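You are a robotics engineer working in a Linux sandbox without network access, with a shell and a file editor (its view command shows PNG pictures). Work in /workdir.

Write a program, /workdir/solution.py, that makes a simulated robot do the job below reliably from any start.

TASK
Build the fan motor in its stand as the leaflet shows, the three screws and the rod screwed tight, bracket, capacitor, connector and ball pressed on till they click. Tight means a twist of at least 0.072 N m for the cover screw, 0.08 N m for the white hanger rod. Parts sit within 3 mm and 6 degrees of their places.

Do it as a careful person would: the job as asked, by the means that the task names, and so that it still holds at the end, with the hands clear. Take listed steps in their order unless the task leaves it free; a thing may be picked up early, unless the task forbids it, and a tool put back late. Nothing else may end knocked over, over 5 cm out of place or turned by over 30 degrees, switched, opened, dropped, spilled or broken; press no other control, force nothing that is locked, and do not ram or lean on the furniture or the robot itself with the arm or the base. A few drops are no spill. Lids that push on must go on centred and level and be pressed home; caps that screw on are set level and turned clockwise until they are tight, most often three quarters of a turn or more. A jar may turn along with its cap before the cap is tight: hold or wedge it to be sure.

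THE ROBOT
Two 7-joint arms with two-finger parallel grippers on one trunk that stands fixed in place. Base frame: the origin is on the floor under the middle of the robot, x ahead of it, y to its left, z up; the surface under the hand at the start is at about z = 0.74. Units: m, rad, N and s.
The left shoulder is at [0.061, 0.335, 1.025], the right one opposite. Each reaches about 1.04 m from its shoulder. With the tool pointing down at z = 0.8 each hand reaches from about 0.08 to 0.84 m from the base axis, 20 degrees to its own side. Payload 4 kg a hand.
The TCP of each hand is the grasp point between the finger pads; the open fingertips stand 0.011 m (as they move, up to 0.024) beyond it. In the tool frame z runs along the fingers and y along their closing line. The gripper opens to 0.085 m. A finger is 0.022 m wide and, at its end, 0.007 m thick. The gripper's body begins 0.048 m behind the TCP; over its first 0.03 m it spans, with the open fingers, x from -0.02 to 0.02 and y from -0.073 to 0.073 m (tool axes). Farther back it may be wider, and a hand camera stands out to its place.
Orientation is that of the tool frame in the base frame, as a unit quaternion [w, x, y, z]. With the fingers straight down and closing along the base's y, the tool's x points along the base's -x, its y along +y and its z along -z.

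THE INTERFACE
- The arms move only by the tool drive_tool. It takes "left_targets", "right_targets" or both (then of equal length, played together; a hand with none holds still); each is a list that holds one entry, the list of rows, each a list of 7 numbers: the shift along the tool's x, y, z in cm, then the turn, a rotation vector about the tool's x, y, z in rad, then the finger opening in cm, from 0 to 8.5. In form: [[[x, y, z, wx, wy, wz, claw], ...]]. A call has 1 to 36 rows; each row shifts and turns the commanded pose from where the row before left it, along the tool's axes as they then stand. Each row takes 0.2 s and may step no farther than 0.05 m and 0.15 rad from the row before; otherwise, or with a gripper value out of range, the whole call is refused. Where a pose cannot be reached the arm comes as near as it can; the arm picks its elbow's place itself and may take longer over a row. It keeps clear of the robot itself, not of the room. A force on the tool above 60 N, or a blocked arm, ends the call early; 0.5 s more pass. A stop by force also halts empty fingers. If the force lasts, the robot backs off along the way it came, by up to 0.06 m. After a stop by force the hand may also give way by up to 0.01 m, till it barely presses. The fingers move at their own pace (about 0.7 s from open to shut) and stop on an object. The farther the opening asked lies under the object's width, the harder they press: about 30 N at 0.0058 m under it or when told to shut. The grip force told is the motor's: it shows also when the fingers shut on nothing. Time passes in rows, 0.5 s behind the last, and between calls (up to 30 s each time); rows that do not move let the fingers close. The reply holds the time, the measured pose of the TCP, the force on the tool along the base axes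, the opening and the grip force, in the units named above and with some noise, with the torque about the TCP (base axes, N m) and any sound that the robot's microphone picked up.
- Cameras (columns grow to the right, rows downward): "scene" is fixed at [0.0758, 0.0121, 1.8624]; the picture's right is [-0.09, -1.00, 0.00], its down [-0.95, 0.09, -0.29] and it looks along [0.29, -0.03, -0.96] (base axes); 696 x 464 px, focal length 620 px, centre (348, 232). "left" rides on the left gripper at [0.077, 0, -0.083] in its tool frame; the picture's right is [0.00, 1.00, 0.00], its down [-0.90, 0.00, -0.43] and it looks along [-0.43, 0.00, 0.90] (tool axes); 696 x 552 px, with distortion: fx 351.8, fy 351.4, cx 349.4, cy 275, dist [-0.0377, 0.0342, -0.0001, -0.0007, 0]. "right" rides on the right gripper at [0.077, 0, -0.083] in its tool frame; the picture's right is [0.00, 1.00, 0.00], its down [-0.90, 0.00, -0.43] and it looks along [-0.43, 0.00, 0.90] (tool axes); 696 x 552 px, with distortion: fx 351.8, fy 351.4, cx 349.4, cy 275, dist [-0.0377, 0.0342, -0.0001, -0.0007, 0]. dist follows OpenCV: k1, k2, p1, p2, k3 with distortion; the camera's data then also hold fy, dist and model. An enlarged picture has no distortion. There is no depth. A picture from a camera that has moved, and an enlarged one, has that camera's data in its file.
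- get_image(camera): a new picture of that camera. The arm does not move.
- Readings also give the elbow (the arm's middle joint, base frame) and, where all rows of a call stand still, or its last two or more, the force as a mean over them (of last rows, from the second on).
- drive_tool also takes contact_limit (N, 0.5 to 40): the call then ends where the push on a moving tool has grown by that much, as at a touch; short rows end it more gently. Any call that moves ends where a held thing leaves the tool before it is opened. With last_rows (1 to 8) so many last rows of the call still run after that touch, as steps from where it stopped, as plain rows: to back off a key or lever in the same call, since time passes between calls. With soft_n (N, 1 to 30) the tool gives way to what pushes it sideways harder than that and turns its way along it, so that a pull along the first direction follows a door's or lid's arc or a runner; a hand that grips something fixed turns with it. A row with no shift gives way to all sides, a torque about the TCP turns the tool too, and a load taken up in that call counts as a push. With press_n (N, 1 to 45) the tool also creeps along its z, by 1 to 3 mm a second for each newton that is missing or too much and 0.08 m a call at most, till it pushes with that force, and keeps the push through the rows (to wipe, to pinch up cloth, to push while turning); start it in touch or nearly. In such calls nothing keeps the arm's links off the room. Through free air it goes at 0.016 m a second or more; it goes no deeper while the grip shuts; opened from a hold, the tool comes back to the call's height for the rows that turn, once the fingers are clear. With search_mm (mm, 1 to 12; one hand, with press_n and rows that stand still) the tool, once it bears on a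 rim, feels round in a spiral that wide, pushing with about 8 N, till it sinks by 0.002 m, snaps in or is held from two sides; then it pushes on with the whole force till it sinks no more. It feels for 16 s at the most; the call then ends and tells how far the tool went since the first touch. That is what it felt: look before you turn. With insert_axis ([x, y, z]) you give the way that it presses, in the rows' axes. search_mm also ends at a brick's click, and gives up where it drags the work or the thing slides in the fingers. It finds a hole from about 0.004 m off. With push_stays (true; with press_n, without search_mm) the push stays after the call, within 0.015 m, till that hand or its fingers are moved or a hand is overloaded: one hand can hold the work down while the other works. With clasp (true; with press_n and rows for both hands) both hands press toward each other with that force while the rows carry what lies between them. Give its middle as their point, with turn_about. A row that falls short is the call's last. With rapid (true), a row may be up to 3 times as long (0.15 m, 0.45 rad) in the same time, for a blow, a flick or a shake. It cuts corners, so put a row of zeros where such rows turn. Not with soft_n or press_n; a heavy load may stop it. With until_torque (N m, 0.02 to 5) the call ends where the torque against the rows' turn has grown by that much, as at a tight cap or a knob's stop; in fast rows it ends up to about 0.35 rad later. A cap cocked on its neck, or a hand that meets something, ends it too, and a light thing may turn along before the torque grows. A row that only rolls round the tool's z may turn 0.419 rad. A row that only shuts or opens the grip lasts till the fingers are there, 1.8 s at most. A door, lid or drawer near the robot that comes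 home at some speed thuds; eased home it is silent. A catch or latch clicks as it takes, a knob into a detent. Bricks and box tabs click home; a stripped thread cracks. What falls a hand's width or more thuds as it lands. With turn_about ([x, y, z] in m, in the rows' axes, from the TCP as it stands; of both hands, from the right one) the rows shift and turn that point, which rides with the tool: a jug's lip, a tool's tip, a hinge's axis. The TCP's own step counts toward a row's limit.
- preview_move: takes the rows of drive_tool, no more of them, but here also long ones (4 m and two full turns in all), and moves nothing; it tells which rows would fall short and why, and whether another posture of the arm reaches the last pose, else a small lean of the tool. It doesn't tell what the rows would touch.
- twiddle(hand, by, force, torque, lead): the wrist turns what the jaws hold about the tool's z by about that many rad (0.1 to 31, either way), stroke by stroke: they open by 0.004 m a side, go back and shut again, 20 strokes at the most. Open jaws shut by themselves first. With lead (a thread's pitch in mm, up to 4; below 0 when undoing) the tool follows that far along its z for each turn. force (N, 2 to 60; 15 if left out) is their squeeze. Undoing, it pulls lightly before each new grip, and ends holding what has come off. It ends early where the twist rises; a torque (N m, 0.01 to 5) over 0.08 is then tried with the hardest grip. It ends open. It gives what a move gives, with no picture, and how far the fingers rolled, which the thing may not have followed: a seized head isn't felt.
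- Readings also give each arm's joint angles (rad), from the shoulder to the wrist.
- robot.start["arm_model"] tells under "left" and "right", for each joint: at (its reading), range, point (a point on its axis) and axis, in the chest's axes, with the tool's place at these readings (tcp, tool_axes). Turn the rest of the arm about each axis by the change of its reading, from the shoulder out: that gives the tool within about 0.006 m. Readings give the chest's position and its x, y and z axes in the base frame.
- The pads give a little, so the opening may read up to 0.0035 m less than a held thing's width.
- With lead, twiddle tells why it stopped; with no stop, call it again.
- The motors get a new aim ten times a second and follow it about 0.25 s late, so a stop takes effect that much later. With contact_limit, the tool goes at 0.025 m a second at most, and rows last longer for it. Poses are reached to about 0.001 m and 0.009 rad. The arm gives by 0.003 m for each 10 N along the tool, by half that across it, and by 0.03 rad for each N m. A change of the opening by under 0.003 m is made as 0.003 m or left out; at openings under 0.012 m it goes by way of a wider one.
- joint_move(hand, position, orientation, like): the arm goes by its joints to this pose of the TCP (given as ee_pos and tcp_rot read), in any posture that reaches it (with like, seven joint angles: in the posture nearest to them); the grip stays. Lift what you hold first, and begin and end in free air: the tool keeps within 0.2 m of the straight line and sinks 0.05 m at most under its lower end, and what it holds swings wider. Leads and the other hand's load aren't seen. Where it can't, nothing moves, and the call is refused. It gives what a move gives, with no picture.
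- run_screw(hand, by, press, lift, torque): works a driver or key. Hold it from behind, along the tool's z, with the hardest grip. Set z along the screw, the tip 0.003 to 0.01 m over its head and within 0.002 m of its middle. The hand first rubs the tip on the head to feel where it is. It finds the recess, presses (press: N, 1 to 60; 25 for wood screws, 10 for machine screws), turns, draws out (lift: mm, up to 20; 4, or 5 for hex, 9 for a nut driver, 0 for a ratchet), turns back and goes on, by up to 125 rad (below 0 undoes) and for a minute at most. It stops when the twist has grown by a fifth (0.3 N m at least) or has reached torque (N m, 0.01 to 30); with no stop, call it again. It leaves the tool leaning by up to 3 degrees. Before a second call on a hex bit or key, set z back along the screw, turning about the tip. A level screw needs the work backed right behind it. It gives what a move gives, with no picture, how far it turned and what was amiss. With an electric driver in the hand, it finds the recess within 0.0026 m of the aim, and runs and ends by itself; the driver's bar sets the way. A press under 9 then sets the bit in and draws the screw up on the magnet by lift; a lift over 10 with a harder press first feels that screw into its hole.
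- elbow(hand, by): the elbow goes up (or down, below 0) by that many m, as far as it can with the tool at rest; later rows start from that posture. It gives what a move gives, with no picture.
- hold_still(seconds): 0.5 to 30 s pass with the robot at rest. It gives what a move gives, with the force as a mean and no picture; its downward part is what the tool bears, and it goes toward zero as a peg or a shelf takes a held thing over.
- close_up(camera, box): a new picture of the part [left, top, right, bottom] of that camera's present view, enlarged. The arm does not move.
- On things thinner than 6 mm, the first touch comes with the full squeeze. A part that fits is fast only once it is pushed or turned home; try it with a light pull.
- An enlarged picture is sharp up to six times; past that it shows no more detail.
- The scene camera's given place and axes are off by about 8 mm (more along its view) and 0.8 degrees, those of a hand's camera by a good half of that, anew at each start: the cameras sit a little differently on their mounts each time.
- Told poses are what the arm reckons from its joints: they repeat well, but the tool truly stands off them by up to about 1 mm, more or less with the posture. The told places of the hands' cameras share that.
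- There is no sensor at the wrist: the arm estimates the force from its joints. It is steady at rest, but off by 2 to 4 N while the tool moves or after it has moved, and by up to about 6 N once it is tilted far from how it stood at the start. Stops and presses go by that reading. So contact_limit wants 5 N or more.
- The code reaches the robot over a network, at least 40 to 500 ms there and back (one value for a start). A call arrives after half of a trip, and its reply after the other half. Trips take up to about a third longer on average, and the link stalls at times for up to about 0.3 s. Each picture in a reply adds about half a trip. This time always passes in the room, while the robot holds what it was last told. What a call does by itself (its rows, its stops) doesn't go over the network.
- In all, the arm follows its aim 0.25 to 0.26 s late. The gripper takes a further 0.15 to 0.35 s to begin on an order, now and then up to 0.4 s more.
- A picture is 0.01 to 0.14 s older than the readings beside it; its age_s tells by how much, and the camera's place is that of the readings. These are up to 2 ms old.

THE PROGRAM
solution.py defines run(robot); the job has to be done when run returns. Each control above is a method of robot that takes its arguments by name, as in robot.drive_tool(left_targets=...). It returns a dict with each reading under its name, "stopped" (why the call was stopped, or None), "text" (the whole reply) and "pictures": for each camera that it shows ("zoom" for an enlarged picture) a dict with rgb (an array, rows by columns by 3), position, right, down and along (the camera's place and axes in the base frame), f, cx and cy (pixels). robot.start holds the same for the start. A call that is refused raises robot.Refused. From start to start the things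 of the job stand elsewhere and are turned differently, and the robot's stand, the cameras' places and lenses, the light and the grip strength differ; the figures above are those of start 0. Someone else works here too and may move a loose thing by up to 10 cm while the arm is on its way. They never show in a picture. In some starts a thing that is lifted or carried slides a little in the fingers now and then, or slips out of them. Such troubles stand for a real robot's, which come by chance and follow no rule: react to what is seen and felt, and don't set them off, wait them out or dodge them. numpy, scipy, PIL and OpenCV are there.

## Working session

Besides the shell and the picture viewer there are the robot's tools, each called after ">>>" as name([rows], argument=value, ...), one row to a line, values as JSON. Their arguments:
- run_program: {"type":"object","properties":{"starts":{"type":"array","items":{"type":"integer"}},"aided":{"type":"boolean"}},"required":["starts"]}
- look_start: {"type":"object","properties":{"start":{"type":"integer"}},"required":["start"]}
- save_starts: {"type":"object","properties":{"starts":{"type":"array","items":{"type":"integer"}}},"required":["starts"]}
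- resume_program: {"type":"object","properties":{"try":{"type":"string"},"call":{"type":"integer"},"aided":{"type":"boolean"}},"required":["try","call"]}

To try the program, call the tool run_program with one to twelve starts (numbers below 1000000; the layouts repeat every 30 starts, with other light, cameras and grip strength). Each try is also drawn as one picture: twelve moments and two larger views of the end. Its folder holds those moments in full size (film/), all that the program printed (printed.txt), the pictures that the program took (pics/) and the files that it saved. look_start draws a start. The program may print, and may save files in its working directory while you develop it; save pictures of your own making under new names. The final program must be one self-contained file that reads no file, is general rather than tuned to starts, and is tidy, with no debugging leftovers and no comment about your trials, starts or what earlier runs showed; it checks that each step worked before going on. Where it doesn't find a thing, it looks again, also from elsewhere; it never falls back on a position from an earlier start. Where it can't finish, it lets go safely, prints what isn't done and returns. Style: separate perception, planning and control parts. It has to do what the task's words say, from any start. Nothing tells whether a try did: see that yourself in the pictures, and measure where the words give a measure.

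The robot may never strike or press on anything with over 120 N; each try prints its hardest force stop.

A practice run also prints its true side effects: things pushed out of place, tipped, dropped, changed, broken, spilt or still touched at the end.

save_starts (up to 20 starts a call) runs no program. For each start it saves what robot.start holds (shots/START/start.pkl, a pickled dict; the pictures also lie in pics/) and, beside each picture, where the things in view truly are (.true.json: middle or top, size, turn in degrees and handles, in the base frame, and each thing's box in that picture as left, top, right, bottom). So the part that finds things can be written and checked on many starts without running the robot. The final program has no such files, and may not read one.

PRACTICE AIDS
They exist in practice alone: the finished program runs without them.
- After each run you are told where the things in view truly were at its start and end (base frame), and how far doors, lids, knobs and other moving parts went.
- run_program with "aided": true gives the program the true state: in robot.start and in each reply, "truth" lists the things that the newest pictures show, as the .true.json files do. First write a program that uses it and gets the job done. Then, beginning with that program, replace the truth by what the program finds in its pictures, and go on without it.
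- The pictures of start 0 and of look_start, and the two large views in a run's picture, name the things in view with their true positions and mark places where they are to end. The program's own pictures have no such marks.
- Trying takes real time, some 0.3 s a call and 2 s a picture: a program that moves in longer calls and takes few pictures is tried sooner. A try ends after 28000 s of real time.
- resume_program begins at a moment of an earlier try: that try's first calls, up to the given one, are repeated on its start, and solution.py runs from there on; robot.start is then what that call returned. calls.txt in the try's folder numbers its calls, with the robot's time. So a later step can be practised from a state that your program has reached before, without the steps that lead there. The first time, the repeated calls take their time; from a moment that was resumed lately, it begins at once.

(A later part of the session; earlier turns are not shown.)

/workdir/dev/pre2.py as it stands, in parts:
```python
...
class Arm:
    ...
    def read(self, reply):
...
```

```bash
cd /workdir; cat src/g_job.py
```

```text
# ======================================================================================
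# Control: the job
# ======================================================================================

OVERTRAVEL = 8 * MM     # the arm gives, so it has to aim this far past a thing to feel it
MISSING = -3 * MM       # fingertips that get this far below a seated part's top have found no part
CALIBRATION_VIEWS = ((0, 0.28, 10), (0, 0.23, 32), (-1.2, 0.2, 12), (1.2, 0.2, 12),     # roll, distance, slant
                     (-0.7, 0.23, 26), (0.7, 0.23, 26), (0, 0.19, 14))
SEARCH = ([0, 0] + [0.6 * MM * heading(k * np.pi / 2) for k in (0, 2, 1, 3)]            # offsets for trying a hole
          + [1.3 * MM * heading(k + 0.5) for k in range(6)])


class Job:
    """Builds the motor."""

    def __init__(self, robot):
        self.link, self.scene = Link(robot), Scene()
        self.hands = Hand(self.link, 'left'), Hand(self.link, 'right')
        self.post_hands(0.0, 0.36)
        self.steps, self.done = leaflet_steps(), []
        self.lost, self.mistaken = [], []       # parts that have gone astray; sightings that were not borne out
        self.setbacks = 0

    def whim(self, hand, tool):
        """A cost by chance for each way to hold a hand. It changes and grows with the setbacks in a step."""
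        leanings = np.random.default_rng([self.setbacks, hand.side + 1]).uniform(-1, 1, (3, 3))
        return 0.25 * self.setbacks * (1 + np.sin(2 * np.sum(leanings * tool.R) + 3 * leanings[0, 0]))

    # ---- Getting about ----

    def other(self, hand):
        return self.hands[hand is self.hands[0]]

    def post_hands(self, middle, aside):
        """Gives the hands their places to wait, that far to both sides of a y."""
        for hand in self.hands:
            place = np.array([0.33, middle + aside * hand.side, WAITING_HEIGHT])
            hand.home = pointing_down(place, hand.arm.azimuth(place))
            self.other(hand).arm.neighbour = hand.arm.bones(hand.arm.posture(hand.home))

    def by_nearness(self):
        return sorted(self.hands, key=lambda hand: length(hand.aim.p - self.scene.motor.p))

    def obstacles(self, hand):
        other = self.other(hand)
        return [*self.scene.things, other.body, other.forearm, *([other.carried] if other.load else [])]

    def travel(self, hand, goal, rest=0):
        if hand.twisted:
            place = np.array([0.33, hand.home.p[1] - 0.2 * hand.side, 1.12])
            with contextlib.suppress(Failure):
                self.rise(hand)
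                hand.untwist(pointing_down(place, hand.arm.azimuth(place)))
        floor = self.scene.bench + BOARD_HEIGHT
        for pose in route(hand.arm, hand.aim, goal, hand.outline, self.obstacles(hand), floor)[:-1]:
            hand.move(pose, tolerance=20 * MM)
        hand.move(goal, rest=rest)

    def rise(self, hand):
        """Takes a hand up far enough for a move by the joints."""
        hand.move(hand.arm.drawn_in(hand.aim.shifted(Z * max(1.12 - hand.aim.p[2], 0))), tolerance=0.1)

    def park(self, hand):
        """Sends a hand to its place; if no straight way leads there, up and then by the joints. An upper arm
        that has turned on the way is turned back."""
        try:
            if length(hand.aim.p - hand.home.p) > 0.01:
                self.travel(hand, hand.home)
        except Failure:
            self.rise(hand)
            hand.swing_to(hand.home)
        if abs(hand.reading('joint angles')[2]) > 0.8:
            with contextlib.suppress(Failure):
                hand.swing_to(hand.home)

    def look(self, hand, point, radius=0.06, distance=0.19, slant=12, bearing=None):
        self.park(self.other(hand))
        bearing = hand.arm.azimuth(point) if bearing is None else bearing
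        tool = plan_look(hand.arm, hand.outline, self.obstacles(hand), point, distance, slant * DEG, bearing)
        self.travel(hand, tool, 2)
        return hand.picture(point, radius)

    def look_twice(self, hand, thing, bearing=None):
        """Two close views of a thing, at different slants."""
        size = thing.shape.size
        hand.spread()
        views = [self.look(hand, thing.middle, max(0.06, 1.2 * size), 0.17 + 1.3 * size, slant, bearing)
                 for slant in (12, 32)]
        for view in views:
            view.explain(self.scene.near(thing.middle, 0.1, but=thing))
        return views

    # ---- Finding things ----

    def set_up(self):
        for hand in self.hands[::-1]:
            if self.scene.motor is None:
                hand.swing_to(hand.home)
        self.find_motor(self.hands[0])
        for hand in self.hands:
            self.calibrate(hand)
        self.scene.fixtures = [Thing(LEAFLET, self.scene.motor @ LEAFLET_PLACE)]
        self.note(self.survey([step.shape for step in self.steps] + [STRIP, DRIVER]))

    def find_motor(self, hand):
        for x, y in (0.44, 0.1), (0.36, 0.1), (0.4, -0.1), (0.44, 0.3):
            spot = np.array([x, y, 1.12])
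            self.travel(hand, leaning(pointing_down(spot, 0), np.pi, 0.3, spot), 2)
            stand = find_stand(hand.picture(np.array([x + 0.06, y - 0.02, BENCH_TOP]), 0.22), BENCH_TOP)
            if stand:
                return self.note_motor(upright([*stand.p[:2], BENCH_TOP + RIM_HEIGHT], stand.yaw))
        raise Failure('the stand is not to be seen')

    def note_motor(self, pose):
        self.scene.motor, self.scene.built['lower cover'] = pose, Thing(LOWER_COVER, pose)
        for hand in self.hands:
            hand.arm.wall = pose.p[1] - WALL_DISTANCE
        self.post_hands(pose.p[1], 0.51)

    def calibrate(self, hand):
        """Finds how the hand's camera sits, from four views of the stand that agree and a touch on its plate."""
        motor, sights = self.scene.motor, []
        for roll, distance, slant in CALIBRATION_VIEWS:
            with contextlib.suppress(Failure):
                view = self.look(hand, motor.p, 0.1, distance, slant, hand.arm.azimuth(motor.p) + roll)
                stand = find_stand(view, self.scene.bench, (motor.p, 25 * MM))
                sights += [(view, stand)] if stand else []
            best = min(itertools.combinations(sights, 4), key=lambda some: calibrate(some)[2], default=sights)
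            if len(best) == 4 and calibrate(best)[2] < 0.7 * MM:
                break
        if len(best) < 3:
            raise Failure(f'the {hand.name} camera does not make out the stand')
        plate = calibrate(best)[1] @ np.array([-0.09, 0, PLATE_HEIGHT - RIM_HEIGHT])
        hand.camera_error, seen, _ = calibrate(best, self.feel_height(hand, plate) + RIM_HEIGHT - PLATE_HEIGHT)
        hand.white = white_of(best)
        if hand is self.hands[0]:
            self.note_motor(seen)
        else:
            hand.bias, hand.aim = hand.bias + motor.p - seen.p, hand.aim.shifted(motor.p - seen.p)

    def feel_height(self, hand, point):
        hand.set_claw(0)
        over = pointing_down(point + Z * 0.075, hand.arm.azimuth(point))
        self.travel(hand, over)
        hand.move(over.shifted(-Z * 0.035))
        self.sink(hand, over.shifted(-Z * 0.07))
        height = hand.pose.p[2] - finger_length(0) + 0.3 * MM
        hand.move(over)
        hand.set_claw(0.06)
        return height

    def sink(self, hand, goal):
        """Goes down gently to the goal, or till the tool bears on something. Gives the way that was left."""
        for _ in range(4):
            before = hand.aim.p[2]
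            touched = hand.feel(goal)
            self.check_load(hand)
            if not touched or before - hand.aim.p[2] < 1.2 * MM or hand.aim.p[2] - goal.p[2] < MM:
                break
        return hand.pose.p[2] - goal.p[2]

    def overview(self, hand, point, distance=0.345):
        """A view from high up, in a list; or an empty list where the hand cannot get to."""
        hand.spread()
        with contextlib.suppress(Failure):
            return [self.look(hand, np.r_[point[:2], self.scene.bench + BOARD_HEIGHT], 0.39 * distance, distance, 10)]
        return []

    def hand_for(self, point):
        return self.hands[int(point[1] < self.scene.motor.p[1])]

    def survey(self, shapes, xs=(-0.1, 0.11), ys=(0.19, 0.39)):
        """Looks over the bench on both sides of the stand for things of these shapes."""
        views = [view for hand in self.hands[::-1] for row, y in enumerate(ys) for x in (xs[::-1] if row % 2 else xs)
                 for view in self.overview(hand, self.scene.motor.p + [x, y * hand.side, 0])]
        return self.recognise(views, shapes)

    def known(self, shapes):
        """What is not to be taken for things of these shapes."""
        return self.scene.things + [thing for thing in self.mistaken if thing.shape in shapes]

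    def recognise(self, views, shapes):
        return recognise(views, shapes, self.scene.motor, self.known(shapes))

    def unseen(self):
        """The shapes of the parts that are neither built in nor known to lie about."""
        needed = Counter(step.shape for step in self.steps if step.name not in self.scene.built)
        return list((needed - Counter(thing.shape for thing in self.scene.loose)).elements())

    def note(self, things):
        for thing in things:
            (self.scene.fixtures if thing.shape in (STRIP, DRIVER) else self.scene.loose).append(thing)

    def search(self, shape, point=None):
        """Looks for a thing that is missing: first near the point where it was, then everywhere."""
        def nearby():
            hand = self.hand_for(point)
            return self.recognise(self.overview(hand, point, 0.36) + self.overview(hand, point, 0.23), [shape])

        def on_stand():
            hand, motor = self.by_nearness()[0], self.scene.motor
            hand.spread()
            views = [self.look(hand, motor.p, 0.11, 0.29, 16, hand.arm.azimuth(motor.p) + roll) for roll in (-1.3, 1.3)]
            return find_on_stand(views, shape, motor, self.known([shape]))

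        everywhere = functools.partial(self.survey, [shape])
        closely = functools.partial(self.survey, [shape], (-0.19, 0, 0.18), (0.07, 0.27, 0.47))
        if point is None:
            looks = closely, on_stand, everywhere
        elif self.scene.over_stand(point):
            looks = on_stand, nearby, everywhere, closely
        else:
            looks = nearby, everywhere, on_stand, closely
        for look in looks:
            found = look()
            if found:
                return self.note(found)
        self.mistaken.clear()

    def examine(self, hand, thing):
        """Measures a loose thing from close by. Gives it anew, with the ground that it rests on."""
        shape, bench = thing.shape, self.scene.bench
        wish = hand.arm.azimuth(thing.middle) + (0, 1, -1)[self.setbacks % 3]
        views = self.look_twice(hand, thing, open_side(thing, self.scene.near(thing.middle, 0.05, but=thing), wish))
        self.scene.loose.remove(thing)
        seen = self.locate(thing, views)
        if not seen:
            self.search(shape, thing.middle)
            self.mistaken.append(thing)
            raise Failure(f'the {shape.name} was not where it had been seen')
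        seen = self.oriented(hand, seen, views)
        self.scene.loose.append(seen)
        self.note(stray for stray in self.recognise(views, self.unseen()) if stray.quality > FAIR_QUALITY)
        if self.scene.over_stand(thing.middle):
            return seen, Level(bench + PLATE_HEIGHT)
        return seen, Ground(views[0], seen.middle, bench)

    def locate(self, thing, views):
        """A loose thing as close views show it, or None if they do not."""
        if not self.scene.over_stand(thing.middle):
            return measure(thing, views, self.scene.bench, self.scene.things)
        seen = perched(thing.shape, thing.pose, views)
        return seen if seen.quality > FAIR_QUALITY else None

    def oriented(self, hand, thing, views):
        """Settles what a thing's outline leaves open: which ear is its first, or which face its top. A box that may
        have tumbled is looked at from two more sides for that."""
        shape, pose = thing.shape, thing.pose
        if shape is UPPER_COVER:
            return Thing(shape, first_ear_ahead(pose), thing.quality)
        if shape not in (CAPACITOR, CONNECTOR):
            return thing
        telling = thing.stance == UPRIGHT or (shape is CAPACITOR and thing.stance == FALLEN)
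        if self.setbacks or not telling or thing.quality < GOOD_QUALITY:
            for side in -1, 1:
                views = views + self.look_twice(hand, thing, bearing_of(pose.R @ (Y + Z) * side))
            thing = self.locate(thing, views) or thing
        elif thing.stance == UPRIGHT:
            return thing
        return (turned_by_its_print if shape is CAPACITOR else turned_by_its_contacts)(thing, views)

    # ---- Taking things ----

    def fetch(self, step):
        """Gets the step's part into a hand that can put it in. Gives that hand."""
        for attempt in range(5):
            thing = self.choose_part(step.shape)
            hand = self.hand_for(thing.middle)
            thing, ground = self.examine(hand, thing)
            awkward = thing.stance != UPRIGHT and attempt == 0 and self.setbacks % 3 == 2
            grasp, purpose = self.choose_grasp(self.hands, thing, ground, step, awkward)
            if grasp and grasp.hand is not hand:
                hand = grasp.hand
                thing, ground = self.examine(hand, thing)
                grasp, purpose = self.choose_grasp([hand], thing, ground, step, awkward)
            if not grasp:
                self.drag(hand, thing, ground)
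                continue
            self.pick(grasp, thing)
            if purpose == 'work':
                return hand
            if purpose == 'pass':
                return self.pass_over(hand, step)
            self.lay_down(hand, step, purpose == 'right')
        raise Failure(f'the {step.shape.name} offers no hold')

    def choose_part(self, shape):
        """The loose part of that shape that is easiest to take."""
        def trouble(thing):
            return thing.pose.tilt - 20 * room(thing.skin, self.scene.near(thing.middle, 0.05, but=thing))

        if not any(thing.shape is shape for thing in self.scene.loose):
            strips = (thing.middle for thing in self.scene.fixtures if thing.shape is STRIP and shape is SCREW)
            self.search(shape, next(strips, None))
        things = [thing for thing in self.scene.loose if thing.shape is shape]
        if not things:
            raise Failure(f'no {shape.name} is to be found')
        return sorted(things, key=trouble)[self.setbacks // 3 % len(things)]

    def useful_grasp(self, hands, thing, ground, step):
        """A grasp with which to put the thing in, to pass it to the other hand or to right it; with that purpose."""
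        def working(grasp):
            cost, tool = self.setting(grasp.hand, step, grasp.tool.inv() @ thing.pose, grasp.width, step.entry)
< truncated lines 306-451 >
...PPER_COVER else step.shape.turns, now)

    def aligned(self, hand, step, now):
        """The tool pose with the held part on its seat."""
        for slack in step.entry, step.drop:
            tool = self.setting(hand, step, hand.load.pose, hand.load.width, slack, now)[1]
            if tool:
                return tool
        raise Failure(f'the {step.name} cannot be put in as it is held')

    def put_in(self, hand, step):
        """Lowers the held part onto its seat; where it does not enter, looks again and tries beside.
        Gives how far above its seat it has stopped."""
        rise, mouth, tool = rise_of(step), np.array([*step.offset[:2], step.mouth]) * MM, None
        for offset in SEARCH:
            tool = self.aligned(hand, step, tool)
            if length(tool.shifted(Z * rise).p - hand.aim.p) > 2 * MM:
                self.travel(hand, tool.shifted(Z * rise), 2)
            view = self.regard(hand)
            view.hands = [*view.hands, hand.carried]
            self.remeasure(step.mate, [view], mouth, 0.6 * step.shape.size + 6 * MM)
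            tool = self.aligned(hand, step, tool)
            hand.move(tool.shifted(offset + Z * (depth_of(step) + 8 * MM)))
            height = self.lower(hand, step, tool.shifted(offset - Z * OVERTRAVEL))
            if height < step.drop * MM:
                return height
            hand.move(hand.aim.shifted(Z * (rise - height)), rest=2)
        raise Failure(f'the {step.name} does not go in')

    def lower(self, hand, step, goal):
        """Lowers the held part, and wriggles it where it has entered but sticks. The collar may have to draw
        the shaft to the middle of the upper cover. Gives the height above the seat."""
        self.sink(hand, goal)
        for stir in 1.5 * MM, 2.5 * MM:
            height = self.height_over_seat(hand, step)
            if step.entry * MM < height < depth_of(step) - 3 * MM:
                centre = self.scene.built['upper cover'] if step.shape is COLLAR and height < 6 * MM else hand.carried
                hand.push(8, stirring(stir, (centre.pose.p - hand.carried.pose.p) * [1, 1, 0]))
                self.check_load(hand)
        return self.height_over_seat(hand, step)

    def height_over_seat(self, hand, step):
        return hand.carried.pose.p[2] - seat_of(step, self.scene).p[2]

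    def remeasure(self, name, views, mouth=None, radius=0.0, sweep=6 * DEG):
        """Fits a part of the motor anew, and last by its edges round the mouth that another part is to enter."""
        thing = self.scene.built[name]
        for view in views:
            view.explain(self.scene.near(thing.middle, 0.1, but=thing))
        if thing.shape in (UPPER_COVER, BRACKET):
            pose = fit(thing.shape, turned_round(thing, views, sweep), views, MM, BUILT_IN)
        else:
            pose = fit(thing.shape, thing.pose, views, 1.5 * MM, BUILT_IN)
        if radius:
            pose = fit(thing.shape.detail(mouth, radius), pose, views, 0.8 * MM, REFINED)
        self.scene.built[name] = Thing(thing.shape, pose)

    def follow_shaft(self):
        """The shaft leans this way and that as parts go on. Finds its tip anew if it has moved far."""
        stator, hand = self.scene.built['stator'], self.by_nearness()[0]
        hand.spread()
        views = [self.look(hand, stator.pose @ (Z * 0.085), slant=slant) for slant in (12, 32)]
        for view in views:
            view.explain(self.scene.near(stator.middle, 0.1, but=stator))
        pose = moved_aside(SHAFT, stator.pose, views, 6 * MM, 0.4 * MM)
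        if length(pose.p - stator.pose.p) > 1.5 * MM and evidence(SHAFT, pose, views) > LEAST_QUALITY:
            self.scene.built['stator'] = Thing(STATOR, pose)

    def press(self, hand, forces):
        """Pushes down, harder and harder, till something snaps or slides."""
        start = hand.pose.p[2]
        for force in forces:
            if not self.link.snapped and start - hand.pose.p[2] < 5 * MM:
                hand.push(force)

    def gauge(self, step, then=None, within=np.inf):
        """Feels with the fingertips how far a part stands above its seat; if asked, after doing something to it,
        provided it is there and within that height."""
        hand, tool, opening, rise = plan_push(self.by_nearness(), step, self.scene)
        self.park(self.other(hand))
        hand.set_claw(opening)
        self.travel(hand, tool.shifted(Z * rise))
        height = self.sink(hand, tool.shifted(-Z * OVERTRAVEL)) - OVERTRAVEL
        if then and MISSING < height < within:
            then(hand)
            hand.move(hand.aim.shifted(Z * 3 * MM))
            height = self.sink(hand, tool.shifted(-Z * OVERTRAVEL)) - OVERTRAVEL
        hand.move(tool.shifted(Z * rise))
        return height

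    def inspect(self, step):
        """Makes sure that a part is on its seat: by sight, and by touch where a doubt remains."""
        sure = self.scene.built[step.name].quality > 0
        views = self.look_twice(self.by_nearness()[0], self.scene.built[step.name])
        self.remeasure(step.name, views, sweep=60 * DEG)
        seated = looks_seated(self.scene.built[step.name], views)
        if step.shape in PUSHES and not (sure and seated):
            height = self.gauge(step, lambda hand: hand.push(10, stirring(MM)))
            if abs(height) > 2.2 * MM:
                self.unbuild(step, height)
        elif not seated:
            self.unbuild(step, 0.0)

    def square_cover(self, step):
        """Where the upper cover sits turned, pinches one of its ears together with the ear beneath it."""
        for allowed in 0.4 * DEG, DEG, 1.3 * DEG:
            self.inspect(step)
            upper, lower = (self.scene.built[name].pose for name in (step.name, step.mate))
            twist = abs(wrap(upper.yaw - lower.yaw, EAR_ANGLES[1]))
            if twist < allowed:
                return
            if twist > 14 * DEG:
                break
            hand, tool = plan_squaring(self.by_nearness(), lower)
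            self.park(self.other(hand))
            opening = EAR_WIDTH + 2 * twist * EAR_RADIUS + 14 * MM
            hand.set_claw(opening)
            self.travel(hand, tool.shifted(Z * 0.035))
            if self.sink(hand, tool) < 1.5 * MM:
                hand.set_claw(0)
                hand.set_claw(opening)
            hand.move(tool.shifted(Z * 0.035))
        self.unbuild(step, 0.0)

    def unbuild(self, step, height):
        """Takes note that a part is not on its seat after all, but at that height or missing."""
        thing = Thing(step.shape, self.scene.built.pop(step.name).pose.shifted(Z * height))
        (self.scene.loose if height > MISSING else self.lost).append(thing)
        raise Failure(f'the {step.name} is not on its seat')

    def snap_home(self, step):
        if not self.link.snapped:
            height = self.gauge(step, lambda hand: self.press(hand, (22, 32, 42)), step.entry * MM)
            if not (self.link.snapped or MISSING < height < MM):
                self.unbuild(step, height)

    # ---- Screwing ----

    def tighten_screw(self, step):
        """Turns a screw till the pads slip round its head, which takes more twist than is asked for."""
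        screw, height = self.scene.built[step.name].pose, self.gauge(step)
        if not MISSING < height < step.entry * MM:
            self.unbuild(step, height)
        hand, offset, first, middle, last = plan_screw_strokes(self.by_nearness(), screw, self.scene.motor)
        self.park(self.other(hand))
        hand.set_claw(16 * MM)
        look = functools.partial(self.look, hand, screw.p + Z * 0.02, 0.03, 0.16, 8, middle)
        for turns in [max(height + MM, 0) / SCREW_PITCH + 0.2] + [0.9] * 5:
            self.wind_screw(hand, functools.partial(screw_tool, screw, offset), first, last, turns)
            before = look()
            before.explain([self.scene.built[step.mate]])
            screw = moved_aside(SCREW, screw, [before], 2.5 * MM, 0.25 * MM)
            held = self.nip_screw(hand, functools.partial(screw_tool, screw, 0.6 * offset), middle)
            if held and likeness(screw, before, look()) > 0.9 and self.gauge(step) < 1.2 * MM:
                return
            hand.set_claw(16 * MM)
        height = self.gauge(step)
        if not MISSING < height < 3 * MM:
            self.unbuild(step, height)
        raise Failure(f'the {step.name} does not come tight')

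    def wind_screw(self, hand, tool_at, first, last, turns):
        """Runs a screw down in long strokes, till the turns are made or the head slips from the pads."""
        forth = [tool_at(bearing, 0.3 * MM) for bearing in np.linspace(first, last, 11)]
        back = [tool_at(bearing, 3 * MM) for bearing in np.linspace(last, first, 9)]
        self.travel(hand, tool_at(first, 0.02))
        self.sink(hand, back[-1])
        for stroke in range(int(turns * 2 * np.pi / (first - last)) + 1):
            if hand.play([*back[:9 * (stroke > 0)], forth[0], 0.0, *forth[1:], 16 * MM], rapid=True):
                hand.set_claw(16 * MM)
                break
            hand.raise_elbow()
        hand.move(hand.aim.shifted(Z * 0.015))

    def nip_screw(self, hand, tool_at, middle):
        """An eighth of a turn with a deep grip. Tells whether the pads kept hold of the head."""
        stroke = [tool_at(middle + angle, -0.5 * MM) for angle in np.linspace(0.4, -0.4, 9)]
        self.travel(hand, stroke[0].shifted(Z * 0.015))
        self.sink(hand, stroke[0])
        hand.play([0.0, *stroke[1:]])
        held = hand.opening > 7.8 * MM
        hand.set_claw(16 * MM)
        hand.move(hand.aim.shifted(Z * 0.015))
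        return held

    def tighten_rod(self, step):
        rod, tight = self.scene.built[step.name].pose, False
        bracket = upright(self.scene.built['bracket'].pose.p, self.scene.motor.yaw)
        for _ in range(4):
            height = self.gauge(step)
            if not MISSING < height < step.entry * MM:
                self.unbuild(step, height)
            if tight and height < 1.5 * MM:
                return
            turner, turning, holder, holding = plan_rod_turning(self.hands, rod, bracket, self.scene.things)
            self.park(turner)
            holder.set_claw(56 * MM)
            self.travel(holder, holding @ Pose(-Z * 0.05))
            holder.feel(holding, 10)
            holder.set_claw(0)
            tight = self.turn_rod(turner, turning, height)
            self.park(turner)
            holder.set_claw(56 * MM)
            holder.move(holding @ Pose(-Z * 0.05))
        raise Failure('the rod does not come tight')

    def turn_rod(self, hand, turning, height):
        """Runs the rod nearly down in long strokes, and then turns it till the twist rises. Tells whether it did."""
        rolls = [turning @ upright((0, 0, 0), roll) for roll in np.linspace(-2.5, 2.5, 13)]
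        advance = ROD_PITCH * 5 / (2 * np.pi)
        hand.set_claw(32 * MM)
        self.travel(hand, rolls[0].shifted(Z * 0.05))
        self.sink(hand, rolls[0])
        strokes = int((height - 0.6 * MM) / advance)
        for stroke in range(strokes):
            forth = [pose.shifted(-Z * advance * (stroke + k / 12)) for k, pose in enumerate(rolls)]
            back = [pose.shifted(-Z * advance * (stroke + 1)) for pose in rolls[::-1]]
            if hand.play([0.0, *forth[1:], 32 * MM, *back[1:7 if stroke == strokes - 1 else 13]], rapid=True):
                break
        tight = any(hand.twiddle(6.0, 0.15, ROD_PITCH) for _ in range(3))
        hand.set_claw(32 * MM)
        hand.move(hand.aim.shifted(Z * 0.06))
        return tight

    # ---- The steps ----

    def place(self, step):
        if step.mate == 'stator':
            self.follow_shaft()
        hand = self.fetch(step)
        self.link.snapped = False
        height = self.put_in(hand, step)
        if step.finish == 'snap':
            self.press(hand, (20, 30))
        self.scene.built[step.name] = Thing(step.shape, seat_of(step, self.scene), float(height < step.entry * MM))
        self.let_go(hand)

    def recover(self, step):
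        """Gets both hands free after something has failed, and finds what has been lost. A part that has
        slipped right over its seat may have fallen into place."""
        if any(hand.load for hand in self.hands):
            self.link.act('hold_still', seconds=1.5)
        for hand in self.hands:
            dropped = hand.load and not hand.holds(hand.load.width) and hand.carried
            if dropped:
                hand.load, seat = None, seat_of(step, self.scene)
                if length((dropped.pose.p - seat.p)[:2]) < 5 * MM:
                    self.scene.built[step.name] = Thing(step.shape, seat, 0)
                else:
                    self.lost.append(dropped)
            if not hand.load and hand.opening > hand.claw + 2 * MM:
                hand.set_claw(hand.opening + 8 * MM)
            if dropped:
                hand.back_off(0.04)
        for hand in self.hands:
            if hand.load:
                self.lay_down(hand, step)
        while self.lost:
            thing = self.lost.pop()
            self.search(thing.shape, thing.middle)

    def work(self, step):
        finish = {'snap': self.snap_home, 'square': self.square_cover,
                  'tighten screw': self.tighten_screw, 'tighten rod': self.tighten_rod}
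        self.recover(step)
        if step.name == 'screw 1' and self.setbacks % 3 == 2:
            self.square_cover(self.done[-1])
        if step.name not in self.scene.built:
            self.place(step)
        if step.finish:
            finish[step.finish](step)
        if step.shape not in (SCREW, UPPER_COVER):
            self.inspect(step)

    def persist(self, name, action, most):
        """Tries an action till it works out."""
        for setbacks in range(most):
            self.setbacks = setbacks
            try:
                return action()
            except (Failure, ValueError, IndexError, cv2.error) as failure:
                print(f'{name}: {failure}')
        raise Failure(f'giving up at the {name}')

    def build(self):
        self.persist('first look', self.set_up, 3)
        for step in self.steps:
            self.link.snapped = False
            self.persist(step.name, functools.partial(self.work, step), 16)
            self.done.append(step)

    def withdraw(self):
        """Sets down what is still held, and takes both hands clear."""
        for hand in self.hands:
            with contextlib.suppress(Failure):
                if hand.load:
                    self.sink(hand, hand.aim.shifted(Z * (self.scene.bench - hand.carried.skin[:, 2].min())))
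                    self.let_go(hand)
            with contextlib.suppress(Failure):
                self.park(hand)


def run(robot):
    job = Job(robot)
    try:
        job.build()
    except Failure as failure:
        print(f'{failure}; not done: {", ".join(step.name for step in job.steps if step not in job.done)}')
    job.withdraw()
```

```bash
cd /workdir; cat src/*.py > solution.py; cp solution.py dev/final_042.py; grep -c -i "truth\|harness\|open(" solution.py; python3 -c "import ast;ast.parse(open('solution.py').read())"
```

```text
0
```

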